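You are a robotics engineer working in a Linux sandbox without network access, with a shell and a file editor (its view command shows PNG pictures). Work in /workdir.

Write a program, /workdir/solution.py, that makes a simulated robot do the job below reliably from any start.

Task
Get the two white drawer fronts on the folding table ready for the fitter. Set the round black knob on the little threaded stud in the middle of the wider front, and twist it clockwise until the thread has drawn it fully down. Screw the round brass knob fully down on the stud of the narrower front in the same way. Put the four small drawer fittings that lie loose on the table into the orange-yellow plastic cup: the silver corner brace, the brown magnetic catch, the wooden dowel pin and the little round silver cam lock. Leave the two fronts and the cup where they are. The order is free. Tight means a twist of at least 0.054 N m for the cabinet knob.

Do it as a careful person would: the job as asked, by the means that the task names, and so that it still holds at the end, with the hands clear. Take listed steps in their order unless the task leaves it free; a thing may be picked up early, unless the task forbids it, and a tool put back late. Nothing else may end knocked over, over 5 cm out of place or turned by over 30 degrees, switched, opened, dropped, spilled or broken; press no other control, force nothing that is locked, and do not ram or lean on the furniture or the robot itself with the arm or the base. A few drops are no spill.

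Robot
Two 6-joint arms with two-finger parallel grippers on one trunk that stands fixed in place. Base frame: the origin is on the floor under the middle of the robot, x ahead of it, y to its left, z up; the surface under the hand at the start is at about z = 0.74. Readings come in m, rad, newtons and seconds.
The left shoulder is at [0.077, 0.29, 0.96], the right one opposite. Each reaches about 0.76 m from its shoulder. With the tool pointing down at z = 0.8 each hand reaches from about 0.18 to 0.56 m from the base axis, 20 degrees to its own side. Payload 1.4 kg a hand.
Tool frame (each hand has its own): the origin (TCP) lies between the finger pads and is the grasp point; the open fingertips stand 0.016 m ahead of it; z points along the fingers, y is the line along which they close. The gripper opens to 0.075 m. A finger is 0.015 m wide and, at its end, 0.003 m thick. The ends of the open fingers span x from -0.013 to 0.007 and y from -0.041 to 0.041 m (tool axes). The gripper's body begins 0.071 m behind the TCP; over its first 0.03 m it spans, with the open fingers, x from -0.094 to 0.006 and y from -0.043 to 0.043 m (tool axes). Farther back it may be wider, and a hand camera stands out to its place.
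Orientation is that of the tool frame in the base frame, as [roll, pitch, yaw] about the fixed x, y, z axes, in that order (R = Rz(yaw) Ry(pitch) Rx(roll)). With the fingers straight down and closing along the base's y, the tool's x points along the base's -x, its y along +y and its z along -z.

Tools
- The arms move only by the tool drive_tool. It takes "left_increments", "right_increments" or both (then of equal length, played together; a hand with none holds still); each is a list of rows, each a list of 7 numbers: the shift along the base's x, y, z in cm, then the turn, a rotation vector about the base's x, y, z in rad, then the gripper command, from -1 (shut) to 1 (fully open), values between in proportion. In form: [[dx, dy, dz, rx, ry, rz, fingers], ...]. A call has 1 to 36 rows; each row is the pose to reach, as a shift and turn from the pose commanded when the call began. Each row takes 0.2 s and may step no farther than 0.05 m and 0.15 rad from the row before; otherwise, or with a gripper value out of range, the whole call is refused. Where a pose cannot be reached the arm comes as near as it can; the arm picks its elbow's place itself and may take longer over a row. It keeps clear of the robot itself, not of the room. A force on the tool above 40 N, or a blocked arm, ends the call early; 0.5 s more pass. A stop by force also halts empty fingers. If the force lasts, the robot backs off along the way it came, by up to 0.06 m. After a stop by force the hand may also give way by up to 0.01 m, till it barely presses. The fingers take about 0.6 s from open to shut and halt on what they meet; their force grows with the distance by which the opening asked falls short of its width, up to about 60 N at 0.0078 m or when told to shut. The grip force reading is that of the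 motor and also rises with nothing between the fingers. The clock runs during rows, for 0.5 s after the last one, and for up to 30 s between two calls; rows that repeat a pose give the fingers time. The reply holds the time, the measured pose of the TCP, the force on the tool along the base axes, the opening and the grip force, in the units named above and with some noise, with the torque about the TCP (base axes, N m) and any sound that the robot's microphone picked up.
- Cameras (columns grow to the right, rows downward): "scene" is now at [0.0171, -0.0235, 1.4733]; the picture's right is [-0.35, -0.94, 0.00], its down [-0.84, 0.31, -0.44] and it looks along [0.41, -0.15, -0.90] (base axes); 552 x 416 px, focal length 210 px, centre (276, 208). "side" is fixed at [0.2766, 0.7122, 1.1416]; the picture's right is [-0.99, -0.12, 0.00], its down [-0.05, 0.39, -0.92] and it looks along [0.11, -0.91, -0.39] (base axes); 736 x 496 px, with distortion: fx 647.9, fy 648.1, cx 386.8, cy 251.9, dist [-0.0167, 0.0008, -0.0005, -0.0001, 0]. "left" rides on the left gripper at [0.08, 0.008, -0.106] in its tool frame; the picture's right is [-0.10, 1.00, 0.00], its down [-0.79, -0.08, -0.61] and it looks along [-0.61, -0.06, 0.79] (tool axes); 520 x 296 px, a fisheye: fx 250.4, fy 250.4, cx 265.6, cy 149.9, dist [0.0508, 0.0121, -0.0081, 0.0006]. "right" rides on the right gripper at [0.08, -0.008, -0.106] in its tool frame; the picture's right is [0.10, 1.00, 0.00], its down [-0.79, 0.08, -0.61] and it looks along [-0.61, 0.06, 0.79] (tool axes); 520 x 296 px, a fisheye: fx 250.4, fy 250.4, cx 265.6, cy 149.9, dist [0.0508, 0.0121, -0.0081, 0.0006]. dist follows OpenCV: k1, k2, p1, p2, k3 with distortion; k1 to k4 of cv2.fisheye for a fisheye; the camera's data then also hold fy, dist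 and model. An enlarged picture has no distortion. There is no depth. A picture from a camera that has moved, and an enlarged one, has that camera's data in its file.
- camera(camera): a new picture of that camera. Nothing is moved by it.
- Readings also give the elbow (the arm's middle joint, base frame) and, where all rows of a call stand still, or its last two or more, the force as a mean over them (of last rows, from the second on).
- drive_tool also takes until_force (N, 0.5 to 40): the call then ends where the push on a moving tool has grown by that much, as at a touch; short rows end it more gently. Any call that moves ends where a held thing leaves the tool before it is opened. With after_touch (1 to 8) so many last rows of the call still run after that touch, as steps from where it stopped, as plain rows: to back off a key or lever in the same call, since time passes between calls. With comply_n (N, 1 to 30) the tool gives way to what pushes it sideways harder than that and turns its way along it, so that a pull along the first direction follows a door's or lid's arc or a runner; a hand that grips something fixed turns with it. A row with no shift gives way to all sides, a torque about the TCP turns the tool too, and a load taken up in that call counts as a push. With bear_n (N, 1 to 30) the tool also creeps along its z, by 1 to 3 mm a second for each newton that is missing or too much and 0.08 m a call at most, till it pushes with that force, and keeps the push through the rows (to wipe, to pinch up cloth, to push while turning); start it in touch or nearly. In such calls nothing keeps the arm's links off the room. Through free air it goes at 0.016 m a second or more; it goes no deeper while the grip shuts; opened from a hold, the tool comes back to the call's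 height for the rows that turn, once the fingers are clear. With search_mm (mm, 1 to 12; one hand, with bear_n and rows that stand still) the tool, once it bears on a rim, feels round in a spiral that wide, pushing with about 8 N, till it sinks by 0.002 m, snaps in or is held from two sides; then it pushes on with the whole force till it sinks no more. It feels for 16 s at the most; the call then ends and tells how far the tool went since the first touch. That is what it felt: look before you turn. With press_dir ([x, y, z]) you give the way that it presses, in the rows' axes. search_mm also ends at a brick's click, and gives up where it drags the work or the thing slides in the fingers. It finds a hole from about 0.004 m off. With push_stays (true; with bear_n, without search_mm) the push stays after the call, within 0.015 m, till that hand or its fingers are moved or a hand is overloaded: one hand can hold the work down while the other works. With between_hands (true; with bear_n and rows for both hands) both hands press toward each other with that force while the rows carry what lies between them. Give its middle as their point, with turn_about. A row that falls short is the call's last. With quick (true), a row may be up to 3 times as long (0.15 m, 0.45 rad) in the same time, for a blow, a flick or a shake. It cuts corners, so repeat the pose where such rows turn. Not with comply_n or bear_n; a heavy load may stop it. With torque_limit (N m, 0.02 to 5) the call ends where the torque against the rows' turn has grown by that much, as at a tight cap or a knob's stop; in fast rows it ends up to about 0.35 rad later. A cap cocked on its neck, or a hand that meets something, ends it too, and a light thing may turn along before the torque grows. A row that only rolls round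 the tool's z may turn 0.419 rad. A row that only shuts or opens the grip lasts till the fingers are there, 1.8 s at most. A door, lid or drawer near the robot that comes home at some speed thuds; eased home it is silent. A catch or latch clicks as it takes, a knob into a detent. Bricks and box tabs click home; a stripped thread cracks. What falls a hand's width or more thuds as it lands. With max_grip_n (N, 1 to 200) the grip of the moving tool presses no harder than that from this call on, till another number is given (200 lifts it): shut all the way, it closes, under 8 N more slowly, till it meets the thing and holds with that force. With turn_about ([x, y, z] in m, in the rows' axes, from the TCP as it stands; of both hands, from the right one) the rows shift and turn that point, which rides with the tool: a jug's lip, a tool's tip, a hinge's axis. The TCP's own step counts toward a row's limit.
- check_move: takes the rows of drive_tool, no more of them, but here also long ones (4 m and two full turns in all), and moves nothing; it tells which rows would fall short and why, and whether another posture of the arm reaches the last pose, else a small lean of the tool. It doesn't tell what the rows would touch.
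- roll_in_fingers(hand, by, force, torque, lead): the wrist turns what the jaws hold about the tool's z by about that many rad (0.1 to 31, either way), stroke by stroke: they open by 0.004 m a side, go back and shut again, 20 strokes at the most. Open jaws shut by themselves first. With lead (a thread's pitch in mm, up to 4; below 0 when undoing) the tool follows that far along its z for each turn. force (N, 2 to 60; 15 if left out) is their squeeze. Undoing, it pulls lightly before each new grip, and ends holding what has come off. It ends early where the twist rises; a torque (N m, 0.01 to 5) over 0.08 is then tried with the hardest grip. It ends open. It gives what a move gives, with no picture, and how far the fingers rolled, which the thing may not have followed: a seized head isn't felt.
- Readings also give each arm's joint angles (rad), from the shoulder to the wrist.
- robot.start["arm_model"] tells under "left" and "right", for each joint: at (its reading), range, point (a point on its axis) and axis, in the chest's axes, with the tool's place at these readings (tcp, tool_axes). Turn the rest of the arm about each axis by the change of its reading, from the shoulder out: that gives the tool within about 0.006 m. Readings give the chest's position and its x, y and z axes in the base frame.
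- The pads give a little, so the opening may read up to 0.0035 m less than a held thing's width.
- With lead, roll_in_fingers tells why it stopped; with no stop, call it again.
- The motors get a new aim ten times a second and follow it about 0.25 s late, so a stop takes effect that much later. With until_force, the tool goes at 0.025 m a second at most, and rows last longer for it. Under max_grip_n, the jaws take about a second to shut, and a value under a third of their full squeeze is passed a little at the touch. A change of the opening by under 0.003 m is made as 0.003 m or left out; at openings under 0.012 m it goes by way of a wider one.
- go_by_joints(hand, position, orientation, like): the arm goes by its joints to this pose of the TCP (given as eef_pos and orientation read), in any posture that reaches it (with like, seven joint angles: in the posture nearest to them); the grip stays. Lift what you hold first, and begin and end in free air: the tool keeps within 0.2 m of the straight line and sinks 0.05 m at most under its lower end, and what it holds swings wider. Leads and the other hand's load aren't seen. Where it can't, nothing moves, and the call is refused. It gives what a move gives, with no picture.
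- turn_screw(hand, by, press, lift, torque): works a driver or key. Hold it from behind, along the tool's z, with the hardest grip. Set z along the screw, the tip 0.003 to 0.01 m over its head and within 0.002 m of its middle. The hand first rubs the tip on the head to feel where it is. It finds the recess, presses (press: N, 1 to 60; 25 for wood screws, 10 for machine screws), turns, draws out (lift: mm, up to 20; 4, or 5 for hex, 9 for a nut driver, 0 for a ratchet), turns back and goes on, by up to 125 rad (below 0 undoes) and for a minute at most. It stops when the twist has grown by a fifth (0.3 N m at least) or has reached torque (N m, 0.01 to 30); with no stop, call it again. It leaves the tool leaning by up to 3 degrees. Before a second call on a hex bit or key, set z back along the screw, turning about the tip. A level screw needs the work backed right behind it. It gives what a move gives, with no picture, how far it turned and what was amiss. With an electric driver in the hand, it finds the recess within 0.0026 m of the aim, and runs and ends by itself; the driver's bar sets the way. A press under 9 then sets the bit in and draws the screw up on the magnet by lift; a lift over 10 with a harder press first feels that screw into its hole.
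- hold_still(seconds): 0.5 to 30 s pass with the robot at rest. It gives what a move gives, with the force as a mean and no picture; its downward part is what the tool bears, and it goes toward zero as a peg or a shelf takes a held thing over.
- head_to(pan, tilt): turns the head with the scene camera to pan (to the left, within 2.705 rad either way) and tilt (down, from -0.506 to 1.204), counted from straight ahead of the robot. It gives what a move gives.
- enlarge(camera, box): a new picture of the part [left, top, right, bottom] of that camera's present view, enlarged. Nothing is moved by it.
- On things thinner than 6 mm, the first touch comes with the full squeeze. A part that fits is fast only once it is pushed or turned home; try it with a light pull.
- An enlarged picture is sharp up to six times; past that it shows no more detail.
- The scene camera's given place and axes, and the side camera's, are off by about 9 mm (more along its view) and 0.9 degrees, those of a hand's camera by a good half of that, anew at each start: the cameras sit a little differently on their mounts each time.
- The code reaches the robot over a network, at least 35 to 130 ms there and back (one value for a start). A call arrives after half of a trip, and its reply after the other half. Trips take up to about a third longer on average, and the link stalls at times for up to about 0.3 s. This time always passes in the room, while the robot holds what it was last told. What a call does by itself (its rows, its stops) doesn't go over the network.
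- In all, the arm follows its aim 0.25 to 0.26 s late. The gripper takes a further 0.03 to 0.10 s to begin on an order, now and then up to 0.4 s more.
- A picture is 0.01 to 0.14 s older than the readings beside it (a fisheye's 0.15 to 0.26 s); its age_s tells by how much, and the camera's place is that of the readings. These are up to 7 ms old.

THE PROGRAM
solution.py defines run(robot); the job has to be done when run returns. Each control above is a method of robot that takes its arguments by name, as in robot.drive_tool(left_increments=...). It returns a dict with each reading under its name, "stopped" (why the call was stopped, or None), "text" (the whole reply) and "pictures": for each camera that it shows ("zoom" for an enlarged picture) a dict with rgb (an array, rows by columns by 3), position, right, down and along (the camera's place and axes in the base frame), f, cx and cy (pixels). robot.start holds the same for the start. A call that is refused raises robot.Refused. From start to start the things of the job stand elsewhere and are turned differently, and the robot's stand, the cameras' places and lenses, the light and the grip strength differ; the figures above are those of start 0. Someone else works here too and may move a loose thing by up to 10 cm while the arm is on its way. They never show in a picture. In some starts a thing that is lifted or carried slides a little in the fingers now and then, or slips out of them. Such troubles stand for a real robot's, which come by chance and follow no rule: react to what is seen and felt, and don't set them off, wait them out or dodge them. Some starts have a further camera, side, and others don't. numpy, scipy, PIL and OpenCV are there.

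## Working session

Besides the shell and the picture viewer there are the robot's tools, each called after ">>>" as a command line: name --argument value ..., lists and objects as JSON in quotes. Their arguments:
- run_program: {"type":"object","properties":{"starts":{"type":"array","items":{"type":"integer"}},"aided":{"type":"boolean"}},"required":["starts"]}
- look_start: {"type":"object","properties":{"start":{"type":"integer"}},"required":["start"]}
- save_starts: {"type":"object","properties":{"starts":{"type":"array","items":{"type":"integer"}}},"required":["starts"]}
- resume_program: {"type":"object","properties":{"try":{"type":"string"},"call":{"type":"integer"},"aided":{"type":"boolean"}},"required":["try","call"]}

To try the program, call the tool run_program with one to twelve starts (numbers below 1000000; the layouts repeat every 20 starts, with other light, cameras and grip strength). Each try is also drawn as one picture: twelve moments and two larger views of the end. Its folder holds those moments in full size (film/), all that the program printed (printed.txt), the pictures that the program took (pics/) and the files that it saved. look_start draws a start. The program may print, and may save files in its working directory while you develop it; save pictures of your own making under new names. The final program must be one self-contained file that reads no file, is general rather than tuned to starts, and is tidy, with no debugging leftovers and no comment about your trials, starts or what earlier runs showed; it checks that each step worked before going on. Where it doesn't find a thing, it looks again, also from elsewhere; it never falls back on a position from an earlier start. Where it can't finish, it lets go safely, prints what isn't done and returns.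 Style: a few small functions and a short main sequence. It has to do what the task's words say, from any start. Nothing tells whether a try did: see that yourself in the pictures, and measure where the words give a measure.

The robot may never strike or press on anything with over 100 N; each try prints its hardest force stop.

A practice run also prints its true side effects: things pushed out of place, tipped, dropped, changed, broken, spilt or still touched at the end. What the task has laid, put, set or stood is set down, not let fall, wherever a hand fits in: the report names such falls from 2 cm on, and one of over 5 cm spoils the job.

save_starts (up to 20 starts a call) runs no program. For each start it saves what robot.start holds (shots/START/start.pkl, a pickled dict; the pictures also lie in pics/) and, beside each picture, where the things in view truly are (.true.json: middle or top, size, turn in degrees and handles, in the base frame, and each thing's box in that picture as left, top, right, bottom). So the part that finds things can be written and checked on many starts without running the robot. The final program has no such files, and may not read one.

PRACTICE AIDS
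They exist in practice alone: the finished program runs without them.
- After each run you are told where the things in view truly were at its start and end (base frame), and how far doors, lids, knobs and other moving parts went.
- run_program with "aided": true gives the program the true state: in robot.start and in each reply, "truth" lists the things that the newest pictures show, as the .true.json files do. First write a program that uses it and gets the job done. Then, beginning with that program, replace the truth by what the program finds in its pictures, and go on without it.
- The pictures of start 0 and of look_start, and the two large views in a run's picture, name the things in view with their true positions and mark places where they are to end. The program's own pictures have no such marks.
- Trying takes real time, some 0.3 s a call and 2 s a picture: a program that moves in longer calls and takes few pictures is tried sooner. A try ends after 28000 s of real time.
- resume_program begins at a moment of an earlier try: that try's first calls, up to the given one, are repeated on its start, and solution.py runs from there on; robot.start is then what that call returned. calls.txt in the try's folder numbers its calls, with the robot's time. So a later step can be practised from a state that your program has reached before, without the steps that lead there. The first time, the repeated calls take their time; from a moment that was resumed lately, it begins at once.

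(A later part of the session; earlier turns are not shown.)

```bash
cd /workdir && cat src/a_core.py src/b_arm.py
```

```text
"""Put four drawer fittings into the cup and screw two knobs onto their drawer fronts."""
import copy
from collections import Counter
from contextlib import suppress
from dataclasses import dataclass, replace
from functools import lru_cache
from itertools import product

import cv2
import numpy as np
from scipy import ndimage
from scipy.optimize import least_squares
from scipy.spatial.transform import Rotation

TABLE = 0.74
FACE = TABLE + 0.019                       # top of a drawer front
SIZES = {"wide front": (0.28, 0.17, 0.019), "narrow front": (0.28, 0.12, 0.019), "cup": (0.108, 0.108, 0.061),
         "black knob": (0.032, 0.032, 0.029), "brass knob": (0.032, 0.032, 0.029),
         "catch": (0.044, 0.016, 0.013), "dowel": (0.04, 0.0095, 0.01), "cam lock": (0.015, 0.015, 0.012),
         "brace": (0.04, 0.016, 0.024), "stud": (0.004, 0.004, 0.008), "stand": (0.32, 0.9, 0.128)}
FITTINGS = ("dowel", "cam lock", "catch", "brace")
FRONT_OF = {"black knob": "wide front", "brass knob": "narrow front"}
CUP_FLOOR_RADIUS = 0.037
BEVELS = np.array([0.0018, 0.0018, 0.0003])  # by how much a front's flat face is smaller than the front
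UP = np.array([0.0, 0.0, 1.0])
DOWN = np.diag([-1.0, 1.0, -1.0])          # tool axes with the fingers straight down
FULL_OPENING = 0.075
TIP = np.array([0.006, 0.0, 0.016])        # the fingertips' corner on the camera's side (tool frame)
WIDE_BOX = [80, 0, 440, 230]               # parts of a hand camera's view
LOOK_BOX = [156, 0, 376, 200]
NEAR_BOX = [186, 50, 346, 210]
TIPS_BOX = [166, 30, 366, 230]


class Trouble(Exception):
    """A step did not work."""


# ---------------------------------------------------------------- geometry

def turn(vector):
    return cv2.Rodrigues(np.array(vector, float))[0]


def turn_vector(matrix):
    return Rotation.from_matrix(matrix).as_rotvec()


def norm(vectors):
    return np.linalg.norm(vectors, axis=-1)


def unit(vectors):
    return vectors / norm(vectors)[..., None]


def at_height(point, z):
    return np.array([point[0], point[1], z])


def twist_about(pivot, point):
    """Shift and turn at a point for small turns about the base axes through a pivot."""
    return np.vstack([np.cross(np.eye(3), point - pivot).T, np.eye(3)])


class View:
    """An enlarged (pinhole) picture with the pose of its camera."""

    def __init__(self, picture):
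        self.rgb = picture["rgb"].astype(np.float32)
        self.free = np.ones(self.rgb.shape[:2], np.float32)    # how much edges count: not at all on the hand
        self.f = picture["f"]
        self.centre = np.array([picture["cx"], picture["cy"]]) - 0.5
        self.place = np.array(picture["position"], float)
        self.axes = turn(turn_vector(np.column_stack([picture[k] for k in ("right", "down", "along")])))

    def nudge(self, twist):
        self.place, self.axes = self.place + twist[:3], turn(twist[3:]) @ self.axes

    def pixels(self, points, twist=np.zeros(6)):
        local = (points - self.place - twist[:3]) @ turn(twist[3:]) @ self.axes
        return local[..., :2] / np.maximum(local[..., 2:], 1e-3) * self.f + self.centre

    def on_level(self, pixels, z):
        rays = np.insert((np.asarray(pixels) - self.centre) / self.f, 2, 1.0, axis=-1) @ self.axes.T
        return self.place + rays * (z - self.place[2]) / rays[..., 2:]


def sample(image, pixels):
    return ndimage.map_coordinates(image, [pixels[..., 1], pixels[..., 0]], order=1, output=np.float32)


def peak_offsets(response, offsets):
    """Where each row of a response peaks, to a fraction of a step, and how high."""
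    rows, k = np.arange(len(response)), response[:, 1:-1].argmax(1) + 1
    before, top, after = (response[rows, k + i] for i in (-1, 0, 1))
    fraction = np.clip(0.5 * (before - after) / np.minimum(before - 2 * top + after, -1e-9), -1, 1)
    return offsets[k] + fraction * (offsets[1] - offsets[0]), top


# ---------------------------------------------------------------- the fronts as landmarks

@dataclass
class Thing:
    """Something on the table: the middle of its underside, the direction of its length and its tilt about that."""
    name: str
    place: np.ndarray
    yaw: float = 0.0
    tilt: float = 0.0

    @property
    def size(self):
        return abs(turn([self.tilt, 0, 0])) @ SIZES[self.name]

    @property
    def middle(self):
        return self.place + self.size * UP / 2

    @property
    def round(self):
        return np.isclose(*self.size[:2])

    def shifted(self, change):
        return Thing(self.name, self.place + [change[0], change[1], 0], self.yaw + change[2])

    def to_world(self, points):
        return np.asarray(points) @ turn(self.yaw * UP).T + self.place

    def outside(self, points):
        """How far points lie outside the thing's sides, seen from above."""
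        return (abs((points - self.place) @ turn(self.yaw * UP)) - self.size / 2)[..., :2].max(-1)

    def distance(self, points):
        """From points to the thing's box, or to the cup's wall; below 0 within."""
        local = (points - self.place) @ turn(self.yaw * UP)
        if self.name != "cup":
            gaps = np.where(UP, local - self.size, abs(local) - self.size / 2)
            return norm(np.maximum(gaps, 0)) + np.minimum(gaps.max(-1), 0)
        wall = np.array([self.size[0] / 2 - CUP_FLOOR_RADIUS, self.size[2]])
        section = np.stack([norm(local[..., :2]) - CUP_FLOOR_RADIUS, local[..., 2]], -1)
        away = section - np.clip(section @ wall / (wall @ wall), 0, 1)[..., None] * wall
        return np.where((away[..., 0] < 0) & (local[..., 2] < wall[1]), -norm(away), norm(away))


def rim(fronts):
    """Points along the edges of the fronts' faces, and the edges' directions (anticlockwise)."""
    unit_corners = np.array([[-0.5, -0.5, 1], [0.5, -0.5, 1], [0.5, 0.5, 1], [-0.5, 0.5, 1]])
    corners = np.array([front.to_world(unit_corners * (front.size - BEVELS)) for front in fronts])
    sides = (np.roll(corners, -1, 1) - corners).reshape(-1, 1, 3)
    points = corners.reshape(-1, 1, 3) + np.linspace(0.04, 0.96, 40)[:, None] * sides
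    return points.reshape(-1, 3), np.repeat(unit(sides[:, 0]), 40, 0)


def white_edges(view, points, directions, reach, twist):
    """Where the white face ends near these rim points: pixels, outward normals and which were seen.

    The lower edge of a front's side is told from the upper one by the dimmer white within it."""
    pixels = view.pixels(points, twist)
    along = unit(view.pixels(points + 1e-3 * directions, twist) - pixels)
    normals = np.column_stack([-along[:, 1], along[:, 0]])
    half_side = np.maximum(((view.pixels(points - (FACE - TABLE) / 2 * UP, twist) - pixels) * normals).sum(1), 4)
    offsets = np.arange(-reach - 3, reach + 3.1, 0.5)
    lines = pixels[:, None] + offsets[:, None] * normals[:, None]
    white, within = (sample(view.rgb.min(2), at) for at in (lines, lines - (half_side[:, None] * normals)[:, None]))
    free = ndimage.minimum_filter1d(sample(view.free, lines), 13, axis=1) > 0.99
    drop = -ndimage.gaussian_filter1d(white, 1.6, axis=1, order=1) * free
    response = drop * white * within ** 2 / (white.max(1)[:, None] + 1) ** 4
    shifts, heights = peak_offsets(response[:, 5:-5], offsets[5:-5])
    return pixels + shifts[:, None] * normals, normals, (heights > 0.012) & free[:, len(offsets) // 2]


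def fit_fronts(view, fronts, camera_play, front_play, reach=36):
    """Move the camera and the fronts, each within its play (m, rad), till the edges agree with the picture.

    Gives the camera's twist, its covariance and the fronts as moved."""
    spread = np.concatenate([np.repeat(camera_play, 3), np.tile(np.repeat(front_play, [2, 1]), len(fronts))])
    changes = np.zeros(len(spread))

    def moved(trial):
        return [front.shifted(change) for front, change in zip(fronts, trial[6:].reshape(-1, 3))]

    def misfit(trial):
        gaps = ((view.pixels(rim(moved(trial))[0], trial[:6]) - edges) * normals).sum(1)
        return np.append(gaps[seen], trial / spread)

    for search in np.geomspace(reach, 3, 6):
        edges, normals, seen = white_edges(view, *rim(moved(changes)), search, changes[:6])
        fit = least_squares(misfit, changes, loss="cauchy", f_scale=max(search / 6, 0.7), x_scale=spread, xtol=1e-4)
        changes = fit.x
    in_sight = (sample(view.free, view.pixels(rim(moved(changes))[0], changes[:6])) > 0.99).sum()
    if (abs(fit.fun[:seen.sum()]) < 1.2).sum() < max(0.65 * in_sight, 20):
        raise Trouble("the front's edges are not where they were")
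    return changes[:6], np.linalg.inv(fit.jac.T @ fit.jac + np.diag(spread ** -2.0))[:6, :6], moved(changes)


def fingertip_pixels(view, expected):
    """The two dark fingertips against a white front, near where they are expected."""
    grey, tips = view.rgb.mean(2), []
    across = unit(expected[1] - expected[0])
    ahead = np.array([across[1], -across[0]])
    steps = np.arange(-80, 80, 0.25)
    for guess in expected:
        grid = guess + steps[:, None, None] * ahead + steps[None, :, None] * across
        patch = sample(grey, np.clip(grid, 0, len(grey) - 1))
        dark, light = np.percentile(patch, [1, 75])
        labels, _ = ndimage.label(patch < (dark + light) / 2)
        if dark > 0.6 * light or not labels[0].any():
            raise Trouble("the fingertips do not stand out")
        finger = labels == np.bincount(labels[0][labels[0] > 0]).argmax()
        end = np.nonzero(finger.any(1))[0].max()
        if not 30 < end < len(steps) - 5 or finger[end - 20].sum() > 100:
            raise Trouble("the fingertips do not stand out")
        tips.append(guess + steps[end] * ahead + steps[finger[end - 20]].mean() * across)
    return np.array(tips)


# ---------------------------------------------------------------- an arm

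HOME_ANGLES = np.array([0.3, 0.7, 0.0, 1.5, 0.8, 1.57, 0.0])
STICK = np.array([0.0025, 0.01, 0.0, 0.0048, 0.003, 0.005, 0.005])     # each joint's lag under its friction
# The errors of the readings: joint offsets, shift and turn of the foot, turn of the camera.
DOUBT = np.diag(np.repeat([0.025, 0.04, 0.02, 0.006, 0.005], [4, 3, 3, 3, 3]) ** 2)
CRUISE = TABLE + 0.125
HOVER = 0.08                               # height above a grasp from which the hand camera looks
CUP_ENTRY = 0.07
LONGEST_SPAN = 0.508
LEANS = (-0.7, 0.9)                        # within these the gripper and its camera stay clear of the table
KNOB_GRIP = 0.03                           # the TCP above the foot of a held knob
KNOB_WIDTH, KNOB_OPENING = 0.032, 0.052
RELEASE_ROOM = 0.01
GRIP_FORCE = 25
TRIES = 6                                  # for each thing
PRESS = 0.004                              # lowering the aim by this presses with about 2 N
FINE_TURN = 0.06
SLIP_TORQUE, MOST_TORQUE = 0.26, 0.45
LOOSE = (0.015, 0.1)                       # the play (m, rad) of a front that may have been pushed
STUD_HEIGHT = 0.008
LEAD = 0.004 / (2 * np.pi)                 # the thread draws the knob down by this for each radian


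def eased(steps):
    """Shares of a way that is so many full steps long, begun and ended gently."""
    speeds = np.array([0.5, *np.ones(int(steps)), 0.55, 0.3, 0.12] if steps > 0.3 else [0.6, 0.4, 0])
    return np.cumsum(speeds) / speeds.sum()


class Arm:
    """One arm. Poses are true ones: the readings plus the errors learnt from the hand camera."""

    def __init__(self, robot, side):
        self.robot, self.side, self.reading = robot, side, robot.start
        self.model = {key: np.array(value, float) for key, value in robot.start["arm_model"][side].items()}
        self.model["axis"] /= np.maximum(norm(self.model["axis"]), 0.5)[:, None]
        self.model["tool_axes"] = turn(turn_vector(self.model["tool_axes"].T))
        self.chest = np.array(robot.start["chest position"])
        self.foot = self.chest + self.model["point"][0]
        self.opening = FULL_OPENING
        self.load = None                   # the grasp with which it has taken something
        self.knows_mount = self.calibrated = False
        self.lead = np.zeros(7)            # how far each joint's aim lies ahead of it
        self.mount = np.zeros(3)           # shift of the camera on the hand (tool frame)
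        self.errors, self.doubt = np.zeros(len(DOUBT)), DOUBT

    def read(self, name):
        return np.array(self.reading[f"{self.side}_{name}"], float)

    def kinematics(self, angles):
        """Tool position, tool axes and Jacobian at these joint angles."""
        axes, origin, hinges, pivots = np.eye(3), self.chest, [], []
        for hinge, pivot, change in zip(self.model["axis"], self.model["point"], angles - self.model["at"]):
            hinges.append(axes @ hinge)
            pivots.append(axes @ pivot + origin)
            axes = axes @ turn(hinge * change)
            origin = pivots[-1] - axes @ pivot
        tcp = axes @ self.model["tcp"] + origin
        return tcp, axes @ self.model["tool_axes"], np.hstack([np.cross(hinges, tcp - pivots), hinges]).T

    def error_map(self, tcp, axes, jacobian, point, camera=False):
        """How the errors shift and turn a point of the hand."""
        joints = np.vstack([jacobian[:3] + np.cross(jacobian[3:].T, point - tcp).T, jacobian[3:]])
        on_mount = twist_about(tcp + axes @ TIP, point) @ axes
        return np.hstack([joints, np.eye(6, 3), twist_about(self.foot, point), camera * on_mount])

    def errors_at(self, point, camera=False):
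        return self.error_map(*self.kinematics(self.read("joint angles")), point, camera)

    def pose(self):
        tcp = self.read("eef_pos")
        twist = self.errors_at(tcp) @ self.errors
        return tcp + twist[:3], turn(twist[3:]) @ Rotation.from_euler("xyz", self.read("orientation")).as_matrix()

    def angles_for(self, tcp, axes, start=None, spare=0.0):
        """Joint angles that reach a pose, with this share of room to spare; None if there are none."""
        room = np.array([0.05, 0.05, 0.0, 0.36, 0.02, 0.05, 0.03]) + spare * np.array([1, 1, 0, 2, 1, 1, 1]) / 10
        low, high = self.model["range"][:, 0] + room, self.model["range"][:, 1] - room
        angles, weights = HOME_ANGLES if start is None else start, np.repeat([1.0, 0.2], 3)
        for _ in range(16):
            at, now, jacobian = self.kinematics(angles)
            twist = self.error_map(at, now, jacobian, at) @ self.errors
            miss = np.append(tcp - at - twist[:3], turn_vector(turn(-twist[3:]) @ axes @ now.T)) * weights
            if norm(miss) < 1e-4:
                return angles
            jacobian = jacobian * weights[:, None]
            step = jacobian.T @ np.linalg.solve(jacobian @ jacobian.T + 2e-5 * np.eye(6), miss)
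            angles = np.clip(angles + np.clip(step, -0.6, 0.6), low, high)
        return None

    def span(self, tcp, axes):
        """From the shoulder to the wrist's first joint."""
        wrist = tcp + axes @ [-0.044, 0, -0.2405] - self.foot
        return np.hypot(norm(wrist[..., :2]) - 0.02, wrist[..., 2] - 0.041)

    def path_through(self, poses):
        path = [self.read("joint angles")]
        for tcp, axes in poses:
            path.append(self.angles_for(tcp, axes, path[-1]))
            if path[-1] is None:
                raise Trouble("out of reach")
        return path[1:]

    def drive(self, twists, **options):
        """Play shifts and turns, counted from the present aim. Gives why the call was stopped, or None."""
        grip = 2 * self.opening / FULL_OPENING - 1
        rows = [[*map(float, twist * np.repeat([100, 1], 3)), float(grip)] for twist in twists]
        self.reading = self.robot.drive_tool(**{f"{self.side}_increments": rows}, **options)
        if self.reading["stopped"]:
            self.lead = np.zeros(7)
        return self.reading["stopped"]

    def follow(self, path, **options):
        """Go through joint angles, aiming each joint ahead by what its friction holds it back."""
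        for piece in np.array_split(np.array(path), (len(path) - 1) // 36 + 1):
            last = self.read("joint angles")
            tcp, axes, _ = self.kinematics(last + self.lead)
            twists = []
            for angles in piece:
                self.lead = np.clip(self.lead + np.clip(4 * (angles - last), -STICK, STICK), -STICK, STICK)
                at, now, _ = self.kinematics(angles + self.lead)
                twists.append(np.append(at - tcp, turn_vector(now @ axes.T)))
                last = angles
            if self.drive(twists, **options):
                break
        return self.reading["stopped"]

    def move(self, tcp, axes=None, stride=0.025):
        """Go straight to a pose."""
        at, now = self.pose()
        turning = np.zeros(3) if axes is None else turn_vector(axes @ now.T)
        bend = abs(self.path_through([(tcp, turn(turning) @ now)])[0] - self.read("joint angles")).max()
        shares = eased(max(norm(tcp - at) / stride, norm(turning) / 0.1, bend / 0.1))
        if self.follow(self.path_through([(at + s * (tcp - at), turn(s * turning) @ now) for s in shares])):
            raise Trouble(self.reading["stopped"])

    def bear(self, depth):
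        """Lower the aim, so that the soft arm presses on what it touches; below 0 it eases off."""
        self.drive([np.append(-share * depth * UP, [0, 0, 0]) for share in (0.5, 1, 1)])

    def travel(self, tcp, axes):
        """Go by the joints to a pose in free air."""
        start, goal = self.read("joint angles"), self.angles_for(tcp, axes)
        if goal is None:
            raise Trouble("out of reach")
        speed = np.max([abs(self.kinematics(angles)[2] @ (goal - start)).reshape(2, 3) for angles in (start, goal)], 0)
        if self.follow(start + np.outer(eased((norm(speed) / [0.033, 0.11]).max()), goal - start)):
            raise Trouble(self.reading["stopped"])

    def settle(self, tcp, axes, within=0.0006):
        """Reach a pose closely, each joint arriving the way it turns when the hand sinks.

        Where the joints stick is partly chance, so it tries again and again, and gets less choosy."""
        self.move(tcp, axes)
        goal = self.path_through([(tcp, axes)])[0]
        rising = np.linalg.pinv(self.kinematics(goal)[2])[:, 2]
        back = np.where(rising < -0.15, -1, 1) * (STICK + 0.006) * (STICK > 0)
        for tries in range(9):
            aim = self.read("joint angles") + (goal - self.path_through([self.pose()])[0]) * (0.6 if tries else 1)
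            self.follow([aim + share * back for share in (0.6, 1, 1, 0.6, 0.3, 0.1, 0, 0)])
            at, now = self.pose()
            if max(norm((at - tcp) * [1, 1, 0.4]), norm(turn_vector(now @ axes.T)) / 15) < within * (1 + tries / 4):
                break
        log('    settled', tries + 1, mm(at - tcp), mm(turn_vector(now @ axes.T)))  #dev

    def grip(self, opening, **options):
        self.opening = opening
        self.drive([np.zeros(6)] * 3, **options)
        return float(self.read("width"))

    def look(self, box=WIDE_BOX):
        """A picture from the hand camera, with its true pose and the hand masked out."""
        self.reading = self.robot.hold_still(seconds=0.5)
        view = View(self.robot.enlarge(camera=self.side, box=box)["pictures"]["zoom"])
        tcp, axes = self.pose()
        view.meta = dict(side=self.side, q=self.read('joint angles'), errors=self.errors, mount=self.mount, raw=(view.place, view.axes), pose=(tcp, axes), w=self.read('width'), F=self.read('force'), n=self.robot.n)  #dev
        view.nudge(self.errors_at(view.place, camera=True) @ self.errors + np.append(axes @ self.mount, [0, 0, 0]))
        half = self.read("width") / 2
        finger = np.array([[x, half + y, z] for xs, ys, z in (((0.009, -0.014), (-0.002, 0.006), 0.018),
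                                                              ((0.012, -0.1), (-0.004, 0.033), -0.06))
                           for x in xs for y in ys])
        body = np.array([[x, y, z] for x in (0.015, -0.1) for y in (-0.08, 0.08) for z in (-0.06, -0.12)])
        for solid in (finger, finger * [1, -1, 1], body):
            cv2.fillConvexPoly(view.free, cv2.convexHull(view.pixels(tcp + solid @ axes.T).astype(np.int32)), 0)
        return view

    def learn_mount(self):
        """Find the camera's place on the hand from the open fingertips, seen against a front."""
        view = self.look(TIPS_BOX)
        keep("mount", view, self.robot)  #dev
        tcp, axes = self.pose()
        tips = tcp + (TIP + np.outer([-1, 1], [0, self.read("width") / 2 + 0.0014, 0])) @ axes.T
        seen = fingertip_pixels(view, view.pixels(tips))
        fit = least_squares(lambda shift: (view.pixels(tips - shift) - seen).ravel(), np.zeros(3), x_scale=0.001)
        if norm(fit.x) > 0.028 or abs(fit.fun).max() > 5:
            raise Trouble("the fingertips are not where they should be")
        self.mount = self.mount + axes.T @ fit.x

    def learn_errors(self, front, front_play=(0.001, 0.004), reach=36):
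        """Look at a front and update the errors by it (a Kalman step). Gives the front as seen."""
        view = self.look()
        keep('calib', view, self.robot, q=self.read('joint angles'), front=(front.name, front.place, front.yaw))  #dev
        twist, noise, (front,) = fit_fronts(view, [front], (0.03, 0.08), front_play, reach)
        effect = self.errors_at(view.place, camera=True)
        play = 0.003 ** 2 * effect[:, :7] @ effect[:, :7].T + np.diag(np.repeat([0.0004, 0.002], 3) ** 2)
        weights = np.linalg.inv(effect @ self.doubt @ effect.T + noise + play)
        log('   surprise', round(twist @ weights @ twist, 1))  #dev
        if twist @ weights @ twist > 100:
            raise Trouble("the front is not where it was")
        gain = self.doubt @ effect.T @ weights
        self.errors = self.errors + gain @ twist
        self.doubt = self.doubt - gain @ effect @ self.doubt
        rest = twist - effect @ gain @ twist
        log('   learn', mm(twist[:3]), dg(twist[3:]), 'rest', mm(rest[:3]), dg(rest[3:]))  #dev
        return Thing(front.name, view.place + (front.place - view.place - rest[:3]) @ turn(rest[3:]),
                     front.yaw - rest[5])

    def bearing(self, point):
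        return np.arctan2(point[1] - self.foot[1], point[0] - self.foot[0])

    def facing(self, point, swing=0.0, lean=0.0):
        """Tool axes at a point: the fingers lean away from the shoulder and are swung about themselves."""
        return turn(self.bearing(point) * UP) @ turn([0, -lean, 0]) @ turn(swing * UP) @ DOWN

    def above(self, tcp, axes):
        """The place over a pose, or as near as the arm gets, where the hand is clear of all on the table."""
        places = [at_height(tcp + share * (self.foot - tcp), CRUISE) for share in (0, 0.03, 0.06, 0.1)]
        return next((place for place in places if self.angles_for(place, axes, spare=0.5) is not None), places[-1])

    def overlook(self, point, z=TABLE + 0.17):
        """Go to where the hand camera overlooks the table round a point."""
        towards = at_height(point - self.foot, 0)
        distance = norm(towards)
        tcp = at_height(self.foot + unit(towards) * np.clip(0.86 * distance, 0.25, 0.5), z)
        self.travel(tcp, self.facing(point, 0, np.clip(1.7 * (distance - 0.3), 0, 0.6)))

    def rise(self):
        tcp, axes = self.pose()
        if tcp[2] < CRUISE - 0.01:
            self.move(self.above(tcp, axes), axes)

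    def park(self):
        """Go up and aside, out of the head camera's view of the table."""
        rest = at_height(self.foot + [0.19, 0.17 * np.sign(self.foot[1]), 0], TABLE + 0.23)
        if norm(self.pose()[0] - rest) > 0.03:
            self.rise()
            self.travel(rest, DOWN)
```

```bash
cd /workdir && cat src/c_see.py src/d_plan.py
```

```text
# ---------------------------------------------------------------- finding things by their outlines

def block(xs, ys, zs):
    return np.array(list(product(xs, ys, zs))) / 1000


def lathe(*profile):
    """Points of a round body from (radius, height) pairs in mm."""
    angles = np.linspace(0, 2 * np.pi, 32, endpoint=False)
    return np.array([(r * np.cos(a), r * np.sin(a), z) for r, z in profile for a in angles]) / 1000


# The convex pieces of each thing as it stands.
SHAPES = {"catch": [block((-22, 22), (-6.5, 6.5), (0, 13))],
          "dowel": [lathe((4.7, -20), (4.7, 20))[:, ::-1] + 0.005 * UP],
          "brace": [block((-20, 20), (-8, 8), (0, 3)), block((-20, -17), (-8, 8), (0, 24))],
          "cam lock": [lathe((7.5, 0), (7.5, 12)), lathe((7.5, 0)), lathe((7.5, 12)),
                       block((-5, 5), (-0.9, 0.9), (12.1,))],
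          "black knob": [lathe((8, 0), (6, 5)), lathe((5.7, 5), (5.7, 14)),
                         lathe((5.7, 14), (11.7, 16.5), (15.5, 18.8), (15.5, 25), (11.7, 27.5))],
          "cup": [lathe((38, 0), (54, 61)), lathe((54, 61))],
          "stud": [lathe((1.9, 0), (1.9, 7.3))]}
SHAPES["brass knob"] = SHAPES["black knob"]
SHAPES.update({name: [block((-0.5, 0.5), (-0.5, 0.5), (1,)) * SIZES[name] * 1000] for name in FRONT_OF.values()})
YAW_STEPS = {"wide front": 6, "narrow front": 6, "catch": 12, "dowel": 12, "brace": 12, "cam lock": 60}
FALLEN = {"brace": (90, -90), "cam lock": (90,), **dict.fromkeys(FRONT_OF, (68, 102, 180))}    # tilts after a fall
SURE_SCORES = {"dowel": 0.78, "cam lock": 0.5, "catch": 0.62, "brace": 0.62}   # above what clutter gets
# Ranges of brightness, red over green and green over blue, as logarithms against the surroundings.
TINTS = {"catch": ((-2.0, 0.7), (0.08, 0.6), (-0.05, 0.3)), "dowel": ((-1.2, 1.3), (0.0, 0.3), (0.12, 0.6)),
         "brace": ((-1.7, 2.0), (-0.25, 0.08), (-0.35, 0.1)), "cam lock": ((-1.7, 1.5), (-0.25, 0.08), (-0.35, 0.1)),
         "black knob": ((-3.5, -0.2), (-0.3, 0.15), (-0.4, 0.15)), "brass knob": ((-2.5, 1.5), (0.0, 0.6), (0.3, 3.0)),
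         "cup": ((-2.5, 1.0), (0.2, 1.2), (0.5, 3.0)), "stud": ((-2.0, 0.5), (-0.3, 0.3), (-0.3, 0.3))}
TINTS.update({name: ((0.1, 3.0), (-0.2, 0.2), (-0.25, 0.25)) for name in FRONT_OF.values()})


def frame(thing):
    """Origin and axes of a thing's shape."""
    axes = turn(thing.yaw * UP) @ turn([thing.tilt, 0, 0])
    lowest = (np.vstack(SHAPES[thing.name]) @ axes[2]).min() if thing.tilt else 0
    return thing.place - at_height(axes[:, 2] * SIZES[thing.name][2] / 2, lowest), axes


def postures(name):
    return np.radians([0, *FALLEN.get(name, ())])


def yaw_step(thing):
    return np.radians(15 if thing.tilt % np.pi else YAW_STEPS.get(thing.name, 0))


def close_up(view, point, half, scale):
    """The view turned to face a point, with so many pixels to each side and `scale` m to a pixel."""
    near = copy.copy(view)
    sight = unit(point - view.place)
    right = unit(np.cross(view.axes[:, 1], sight))
    near.axes = np.column_stack([right, np.cross(sight, right), sight])
    near.f, near.centre = norm(point - view.place) / scale, np.array([half, half], float)
    lenses = [np.array([[v.f, 0, v.centre[0]], [0, v.f, v.centre[1]], [0, 0, 1]]) for v in (near, view)]
    warp, size = lenses[0] @ near.axes.T @ view.axes @ np.linalg.inv(lenses[1]), (2 * half + 1,) * 2
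    near.rgb = cv2.warpPerspective(view.rgb, warp, size, flags=cv2.INTER_CUBIC, borderMode=cv2.BORDER_REPLICATE)
    near.free = cv2.warpPerspective(view.free, warp, size, flags=cv2.INTER_NEAREST)
    return near


def log_colours(view, blur):
    return cv2.GaussianBlur(np.log(np.maximum(view.rgb, 0) + 10), (0, 0), blur)


def edge_field(view):
    """Cosine and sine of twice the direction across each edge; short where there is no sharp edge."""
    logs = log_colours(view, 0.8)
    slopes = cv2.Sobel(logs, cv2.CV_32F, 1, 0) + 1j * cv2.Sobel(logs, cv2.CV_32F, 0, 1)
    power = (abs(slopes) ** 2).mean(2)
    field = (slopes ** 2).mean(2) / (power + 6 * np.median(power[view.free > 0]) + 0.012) * view.free
    return np.dstack([field.real, field.imag]).astype(np.float32)


def tints(logs):
    return np.dstack([logs.mean(2), logs[..., 0] - logs[..., 1], logs[..., 1] - logs[..., 2]])


def tint_fits(near, view, name, blur):
    """Where a close-up has a thing's colour, measured against the usual colour of the whole view."""
    usual = np.median(tints(np.log(view.rgb[::16, ::16] + 10))[view.free[::16, ::16] > 0], 0)
    low, high = np.array(TINTS[name]).T + usual
    seen = tints(log_colours(near, blur))
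    fits = ((seen > low) & (seen < high)).all(2) & (near.free > 0)
    return ndimage.maximum_filter(fits, int(blur * 25)) if name == "cup" else fits


def outline(view, pieces, silhouette=False):
    """Pixels a step apart on the visible outlines of convex pieces, their outward normals and their pieces."""
    hulls = [cv2.convexHull(view.pixels(piece).astype(np.float32))[:, 0].astype(float) for piece in pieces]
    sides = [np.roll(hull, -1, 0) - hull for hull in hulls]
    outward = [unit(side[:, ::-1] * [1, -1]) for side in sides]
    rows = []
    for number, side in enumerate(sides):
        ends = np.cumsum(norm(side))
        steps = np.arange(0, ends[-1] - 1e-6)
        k = np.searchsorted(ends, steps)
        pixels = hulls[number][k] + unit(side[k]) * (steps - ends[k] + norm(side[k]))[:, None]
        shown = np.ones(len(k), bool)
        for other in set(range(0 if silhouette else number, len(pieces))) - {number}:
            shown &= (((pixels[:, None] - hulls[other]) * outward[other]).sum(2) > 0.7).any(1)
        rows.append(np.column_stack([pixels, outward[number][k], np.full(len(k), number)])[shown])
    rows = np.vstack(rows)
    return rows[:, :2], rows[:, 2:4], rows[:, 4].astype(int)


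def stencil(view, thing, half, middle, stretch):
    """The edge field that a thing should give; with a stretch, edges that run on past its ends count against it."""
    origin, axes = frame(thing)
    shape = SHAPES[thing.name]
    pieces = sorted(shape, key=lambda piece: piece.mean(0) @ axes.T @ (view.place - origin))
    layers = [(1, pieces), (1, shape[:1]), (-1, [shape[0] * [stretch, 1, 1]])]
    pattern = np.zeros((2 * half + 1, 2 * half + 1), complex)
    for sign, layer in layers[:3 if stretch > 1 else 1]:
        pixels, normals, _ = outline(view, [piece @ axes.T + origin for piece in layer])
        columns, rows = np.clip(np.rint(pixels - middle).astype(int) + half, 0, 2 * half).T
        np.add.at(pattern, (rows, columns), sign * (normals @ [1, 1j]) ** 2)
        if layer is pieces:
            length = len(pixels) * (1.1 if stretch > 1 else 1)
    return np.dstack([pattern.real, pattern.imag]).astype(np.float32) / length


def match(view, thing, reach, yaws, stretch=1.0):
    """The best (score, thing) within reach of a thing's place, over these yaws."""
    middle = thing.place + thing.size * UP * 0.6
    scale = max(norm(middle - view.place) / view.f * 0.75, norm(thing.size) / 100)
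    span, half = int(reach / scale) + 1, int(norm(thing.size) * 0.62 * stretch / scale) + 3
    near, best = close_up(view, middle, half + span, scale), (0.0, thing)
    if near.free.mean() < 0.1:
        return best
    shifts = near.on_level(np.indices((2 * span + 1,) * 2).T + half, middle[2]) - middle
    allowed = tint_fits(near, view, thing.name, 0.002 / scale)[half:-half, half:-half] & (norm(shifts) < 1.5 * reach)
    if not allowed.any():
        return best
    field = edge_field(near)
    for yaw in yaws:
        trial = replace(thing, yaw=yaw)
        pattern = stencil(near, trial, half, near.centre, stretch)
        _, score, _, at = cv2.minMaxLoc(cv2.matchTemplate(field, pattern, cv2.TM_CCORR) * allowed)
        if score > best[0]:
            best = score, replace(trial, place=thing.place + shifts[at[::-1]])
    return best


def best_view(views, place):
    return min(views, key=lambda view: abs(view.pixels(place) / view.rgb.shape[1::-1] - 0.5).max())


def refine(views, thing, reach, swing, stretch=1.0):
    """The best (score, thing) close to a thing's place and yaw."""
    for share in (1, 0.3):
        yaws = thing.yaw + share * swing * np.linspace(-1, 1, 7 if swing else 1)
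        score, thing = match(best_view(views, thing.place), thing, share * reach, yaws, stretch)
    return score, thing


def candidates(views, name, spots, reach, count=1, tilt=0.0):
    """(score, thing) for the best matches around these spots, best first."""
    things = [Thing(name, spot, 0.0, tilt) for spot in spots]
    step, (length, breadth, _) = yaw_step(things[0]), things[0].size
    yaws = np.arange(0, np.pi * (2 if name == "brace" or tilt else 1), step / 2) if step else [0]
    found = sorted((match(best_view(views, thing.place), thing, reach, yaws) for thing in things),
                   key=lambda pair: -pair[0])
    stretch = 1.6 if length > 2.4 * breadth else 1.0
    found = [refine(views, thing, reach / 6, step, stretch) for score, thing in found[:count + 2] if score > 0.2]
    return sorted(found, key=lambda pair: -pair[0])[:count]


def grid(middle, step, counts):
    offsets = product(*(np.arange(count) - (count - 1) / 2 for count in counts), [0])
    return middle + step * np.array(list(offsets))


def spot(view, thing, reach=0.025, least=0.3):
    """The thing as a hand camera sees it, near where it is expected."""
    score, seen = refine([view], thing, reach, yaw_step(thing))
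    log('   spot', thing.name, round(score, 2), mm(seen.place - thing.place)[:2], dg(seen.yaw))  #dev
    if score < least:
        raise Trouble(f"the {thing.name} is not where it was")
    return seen


def mute_fronts(view, fronts):
    """Play down the fronts' edges in a view, as their corners would pass for a fitting."""
    pixels = np.indices(view.free.shape[::-1]).T
    for front in fronts:
        upper, lower = (front.outside(view.on_level(pixels, z)) for z in (FACE, TABLE))
        view.free[(abs(upper) < 0.003) | (abs(lower) < 0.003) & (upper > 0)] *= 0.3
    return view


def resting(view, thing, fronts):
    """The thing as it is seen: on a front's face if it shows over one, else on the table."""
    raised, low = (at_height(view.on_level(view.pixels(thing.middle), z + thing.size[2] / 2), z) for z in (FACE, TABLE))
    return replace(thing, place=raised if any(front.outside(raised) < -0.006 for front in fronts) else low)


def in_cup(view, thing, cup):
    """Whether a thing shows within the cup's outline."""
    hull = cv2.convexHull(view.pixels(SHAPES["cup"][0] + cup.place).astype(np.float32))
    return cv2.pointPolygonTest(hull, view.pixels(thing.middle).tolist(), False) > 0


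def fit_round(view, thing, axes, play):
    """Place and axes of a knob or the cup, fitted to its outline within a play (three shifts, two tilts).

    Both show less blue than what lies behind them."""
    shape = SHAPES[thing.name][:1] if thing.name == "cup" else SHAPES[thing.name]
    pivot = thing.size * UP * 0.8
    middle, play = thing.place + axes @ pivot, np.array(play)
    near = close_up(view, middle, 110, thing.size[0] / 140)

    def posed(change):
        turned = axes @ turn([*(change * play)[3:], 0])
        return middle + axes @ (change * play)[:3] - turned @ pivot, turned

    def pieces(change):
        place, turned = posed(change)
        return [piece @ turned.T + place for piece in shape]

    def misfit(change):
        extents = np.array([(near.pixels(piece) @ normals.T).max(0) for piece in pieces(change)])
        gaps = extents[owners, np.arange(len(owners))] - (pixels * normals).sum(1) - shifts
        return np.append(gaps[seen] / 2, change)

    change = np.zeros(5)
    for reach in (14, 8, 5, 3):
        pixels, normals, owners = outline(near, pieces(change), silhouette=True)
        offsets = np.arange(-reach - 3, reach + 3.1, 0.5)
        lines = pixels[:, None] + offsets[:, None] * normals[:, None]
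        blue = sample(near.rgb[..., 2], lines)
        free = ndimage.minimum_filter1d(sample(near.free, lines), 9, axis=1) > 0.99
        rise = ndimage.gaussian_filter1d(np.sqrt(np.maximum(blue, 0) + 10), 2, axis=1, order=1) * free
        shifts, heights = peak_offsets(rise[:, 5:-5], offsets[5:-5])
        seen = (heights > 0.04) & free[:, len(offsets) // 2]
        fit = least_squares(misfit, change, loss="cauchy", f_scale=reach / 6, xtol=1e-4)
        change = fit.x
    share = (abs(fit.fun[:-5]) < 1).sum() / max(free[:, len(offsets) // 2].sum(), 100)
    log('   round', thing.name, mm((change * play)[:3]), dg((change * play)[3:]), round(share, 2))  #dev
    if share < 0.5:
        raise Trouble(f"the {thing.name} does not look as it should")
    return posed(change)


def head_views(robot, pan):
    """The two fronts as the head camera sees them, sharp views of the table round them, and its middle."""
    def enlarged(sight, angle):
        size = np.array(whole.rgb.shape[1::-1])
        half = size * min(angle * whole.f / size[0], 0.5)
        pixel = np.clip(whole.centre + sight * whole.f, half, size - half)
        box = [int(v) for v in (*(pixel - half), *(pixel + half))]
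        return View(robot.enlarge(camera="scene", box=box)["pictures"]["zoom"])

    robot.head_to(pan=pan, tilt=1.05)
    whole = View(robot.start["pictures"]["scene"])
    view = enlarged(np.zeros(2), 0.66)
    middle = view.on_level(view.centre, TABLE)
    fronts = [candidates([view], name, grid(middle, 0.16, (3, 5)), 0.09, 4) for name in FRONT_OF.values()]
    log('fronts', [(round(s, 2), *mm(t.place).tolist(), dg(t.yaw).item()) for f in fronts for s, t in f])  #dev
    keep('wide', view, robot)  #dev
    pairs = [(first * second, wide, narrow) for (first, wide), (second, narrow) in product(*fronts)
             if min(first, second) > 0.45 and wide.distance(narrow.place) > 0.05]
    if not pairs:
        raise Trouble("the fronts are not in sight")
    twist, _, fronts = fit_fronts(view, max(pairs, key=lambda pair: pair[0])[1:], (0.007, 0.012), (0.02, 0.05), 14)
    middle = (fronts[0].place + fronts[1].place) / 2 + [0.04, 0, 0]
    sight = (view.pixels(middle) - view.centre) / view.f
    tiles = [enlarged(sight + offset, 0.3) for offset in product((-0.245, 0.245), (-0.17, 0.17))]
    for tile in tiles:
        tile.nudge(twist)
        mute_fronts(tile, fronts)
        keep('tile', tile, robot)  #dev
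    return fronts, tiles, middle


# ---------------------------------------------------------------- choosing poses

STAND = Thing("stand", TABLE * UP)         # the plate that carries the arms


@dataclass
class Grasp:
    """A pose of an arm's TCP at a thing, the thing's width between the fingers and their opening round it."""
    arm: Arm
    thing: Thing
    tcp: np.ndarray
    axes: np.ndarray
    width: float
    opening: float

    def adjust_to(self, seen):
        """Go along with the thing to where it is seen."""
        turning = turn((seen.yaw - self.thing.yaw) * UP * (not seen.round))
        self.tcp = seen.place + turning @ (self.tcp - self.thing.place)
        self.thing, self.axes = seen, turning @ self.axes

    def held(self):
        """Points of the thing (tool frame)."""
        origin, axes = frame(self.thing)
        return (np.vstack(SHAPES[self.thing.name]) @ axes.T + origin - self.tcp) @ self.axes

    def landings(self):
        """(cost, lean, tilt) for the leans of the hand in which the knob in it stands or lies at rest."""
        upright = frame(self.thing)[1][:, 2] @ self.axes
        standing = np.arctan2(-upright[0], -upright[2])
        for tilt in np.sign(standing) * postures(self.thing.name):
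            lean = np.clip(standing - tilt, *LEANS)
            if abs(standing - tilt - lean) < 0.2:
                yield 1.5 * abs(tilt) + 4 * abs(standing - tilt - lean), lean, tilt


@lru_cache
def hand_points(opening):
    """Points on the fingers, the gripper's body, the wrist and, as the last twelve, the camera (tool frame)."""
    back, share, outer, side = np.array(list(product(np.linspace(0, 0.087, 13), np.linspace(0, 1, 6),
                                                     (0, 1), (-1, 1)))).T
    width = np.interp(back, [0, 0.05, 0.07, 0.087], [0.015, 0.05, 0.072, 0.1])
    thickness = np.interp(back, [0, 0.028, 0.065], [0.003, 0.008, 0.0235])
    fingers = np.column_stack([0.007 - share * width, side * (opening / 2 + outer * thickness), 0.016 - back])
    body = list(product(np.linspace(-0.094, 0.006, 6), np.linspace(-0.045, 0.045, 7), (-0.073, -0.1)))
    wrist = list(product((-0.09, 0), (-0.04, 0.04), (-0.14, -0.18, -0.22)))
    camera = np.array(list(product((-0.016, 0.016), (-0.024, 0, 0.024), (-0.03, 0)))) @ turn([0, -0.66, 0]).T
    return np.vstack([fingers, body, wrist, camera + [0.08, 0, -0.106]])


def clearance(points, things):
    """The least distance from points of the hand to the things, or from its camera to the table."""
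    return np.min([points[..., -12:, 2].min(-1) - TABLE, *(thing.distance(points).min(-1) for thing in things)], 0)


def obstacles(thing, things):
    """All but a thing itself and what it rests on."""
    studs = [Thing("stud", at_height(things[front].place, FACE)) for front in FRONT_OF.values()]
    others = [other for other in things.values() if other.name != thing.name and other.distance(thing.place) > 1e-4]
    return [STAND, *studs, *others]


def underside(points):
    return at_height((points.min(0) + points.max(0)) / 2, points[:, 2].min())


def crowding(room):
    """The cost of having little room."""
    return 150 * np.maximum(0.008 - room, 0) + 600 * np.maximum(0.004 - room, 0)


def cheapest(choices, things, height, outward=0.0):
    """Of these (cost, grasp) pairs, the best one that is in reach from a height above and clear of the things."""
    best, least = None, np.inf
    for cost, grasp in sorted(choices, key=lambda choice: choice[0]):
        if cost >= least:
            break
        arm = grasp.arm
        tcps = grasp.tcp + outward * unit(at_height(grasp.tcp - arm.foot, 0)) + np.outer([0, height], UP)
        if arm.span(tcps, grasp.axes).max() < LONGEST_SPAN + 0.005:
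            descent = grasp.tcp + np.outer([0, 0.02, 0.04, 0.06], UP)
            room = clearance(descent[:, None] + hand_points(grasp.opening) @ grasp.axes.T, things).min()
            cost += crowding(room)
            if cost < least and all(arm.angles_for(tcp, grasp.axes, spare=0.5) is not None for tcp in tcps):
                best, least = grasp, cost
    if best is None:
        raise Trouble("out of reach")
    return best


def leaning(yaw, lean, roll=0.0):
    return turn(yaw * UP) @ turn([roll, 0, 0]) @ turn([0, -lean, 0]) @ DOWN


def fitting_grasps(arm, part):
    """(cost, grasp) for the ways to take a fitting, with the fingertips on what it lies on."""
    length, breadth, _ = part.size
    across, along = (breadth, [-0.012 * (part.name == "brace"), 0, 0]), (length, [0, 0, 0])    # widths and places
    if part.name == "brace" and part.tilt:
        across, along = (0.012, [0.006, 0.006 * np.sin(part.tilt), 0]), (length, [0, 0.006 * np.sin(part.tilt), 0])
    if part.round:
        ways = [(abs(swing) / 5, arm.bearing(part.place) + swing, across) for swing in np.linspace(-1.6, 1.6, 9)]
    else:
        ways = [(2 * abs(skew), part.yaw + flip + skew, across) for flip in (0, np.pi) for skew in (0, -0.25, 0.25)]
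        ways += [(0.6, part.yaw + quarter, along) for quarter in (-np.pi / 2, np.pi / 2)]
    for (cost, yaw, (width, target)), lean, roll, room in product(ways, np.radians(np.arange(0, 51, 5)),
                                                                  (0, -0.2, 0.2), (0.026, 0.014)):
        axes = leaning(yaw, lean, roll)
        tip = [0.006 * np.sin(lean) - 0.007 * np.cos(lean), 0, abs(roll) * (width + room + 0.006) / 2]
        yield (cost + lean + 2 * abs(roll) + 20 * (0.026 - room),
               Grasp(arm, part, part.to_world(target) + turn(yaw * UP) @ tip - axes @ TIP, axes, width, width + room))


def screwing_grasps(arm, knob):
    """(cost, grasp) for the ways to take a standing knob by its head, on the tool's axis."""
    for swing, room in product(np.linspace(-1.8, 1.8, 13), (0.028, 0.014)):
        yield (abs(swing) / 3 + 20 * (0.028 - room),
               Grasp(arm, knob, knob.place + KNOB_GRIP * UP, arm.facing(knob.place, swing), KNOB_WIDTH, KNOB_WIDTH + room))


def fetching_grasps(arm, knob):
    """(cost, grasp) for the ways to take a fallen or far knob by its head, so as to stand it up elsewhere."""
    origin, knob_axes = frame(knob)
    head = origin + 0.022 * knob_axes[:, 2]
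    quarters = np.arange(0, 4, 0.5) if knob.round else (1, 3)
    for quarter, lean, room in product(quarters, np.linspace(*LEANS, 17)[1:], (0.026, 0.014)):
        axes = leaning(knob.yaw + quarter * np.pi / 2, lean)
        height = -min((axes @ corner)[2] for corner in (TIP, TIP - [0.014, 0, 0]))
        tcp = head + axes[:, 2] * (knob.place[2] + height - head[2]) / axes[2, 2]
        grasp = Grasp(arm, knob, tcp, axes, KNOB_WIDTH, KNOB_WIDTH + room)
        cost = abs(lean) / 2 + 3 * max(lean - 0.6, 0) + 20 * (0.026 - room)
        yield cost + min(grasp.landings(), default=[np.inf])[0], grasp


def plan_grasp(arms, grasps, thing, goal, things):
    """The best grasp of a thing that is to be carried to a goal."""
    choices = []
    for arm in arms:
        far = 2 * norm(thing.place - arm.foot) + 10 * max(norm((goal - arm.foot)[:2]) - 0.62, 0)
        choices += [(cost + far, grasp) for cost, grasp in grasps(arm, thing)]
    return cheapest(choices, obstacles(thing, things), HOVER, 0.008)


def plan_release(grasp, cup, fronts):
    """The pose that brings a held fitting low into the cup, clear of its wall."""
    arm, held, choices = grasp.arm, grasp.held(), []
    hand = np.vstack([held, hand_points(grasp.width + RELEASE_ROOM)])
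    spots = np.vstack([grid(np.array([0, 0, z]), 0.007, (9, 9)) for z in (0.008, 0.012, 0.017, 0.023, 0.029, 0.034)])
    spots = spots[norm(spots[:, :2]) < 0.03]
    for swing, lean in product(np.linspace(-0.9, 0.9, 7), np.radians(np.arange(8, 61, 4))):
        axes = arm.facing(cup.place, swing, lean)
        points = hand @ axes.T
        tcps = cup.place + spots - underside(held @ axes.T)
        near = np.maximum(arm.span(tcps, axes), arm.span(tcps + CUP_ENTRY * UP, axes)) < LONGEST_SPAN
        if near.any():
            tcps, lifts = tcps[near], spots[near, 2]
            placed = tcps[:, None] + points
            room = np.minimum(abs(cup.distance(placed)).min(1), clearance(placed, fronts))
            costs = 2 * crowding(room) + 20 * lifts + 80 * np.maximum(lifts - 0.017, 0) + 3 * norm(spots[near, :2])
            choices.append((costs.min() + (lean + abs(swing) / 2) / 3,
                            replace(grasp, tcp=tcps[costs.argmin()], axes=axes)))
    return cheapest(choices, [], CUP_ENTRY)


def plan_landing(grasp, front, screwer, things):
    """The pose that puts a fetched knob down on its front, near the screwing arm and upright if it can."""
    spots = front.to_world(np.array(list(product((-0.38, -0.25, 0.25, 0.38), (-0.2, 0.2), [1]))) * front.size)
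    choices = []
    for spot, swing, (cost, lean, tilt) in product(spots, np.linspace(-1.8, 1.8, 9), grasp.landings()):
        yaw = grasp.arm.bearing(spot) + swing
        knob, axes = Thing(grasp.thing.name, spot, yaw + np.copysign(np.pi / 2, tilt), abs(tilt)), leaning(yaw, lean)
        cost += abs(abs(swing) - 1.35 * bool(tilt)) / 3 + 20 * max(norm((spot - screwer.foot)[:2]) - 0.42, 0)
        choices.append((cost, replace(grasp, thing=knob, tcp=spot - underside(grasp.held() @ axes.T), axes=axes)))
    return cheapest(choices, obstacles(knob, things), HOVER)


def swing_range(arm, stud):
    """The widest range of swings, from high to low, that the upright hand can go through on a stud."""
    swings = np.linspace(1.8, -1.8, 19)
    free = [arm.angles_for(stud + 0.04 * UP, arm.facing(stud, swing), spare=1) is not None for swing in swings]
    runs, _ = ndimage.label(free)
    lengths = np.bincount(runs, minlength=2)[1:]
    if lengths.max() < 4:
        raise Trouble("the stud is out of reach")
    return swings[runs == lengths.argmax() + 1][[0, -1]]
```

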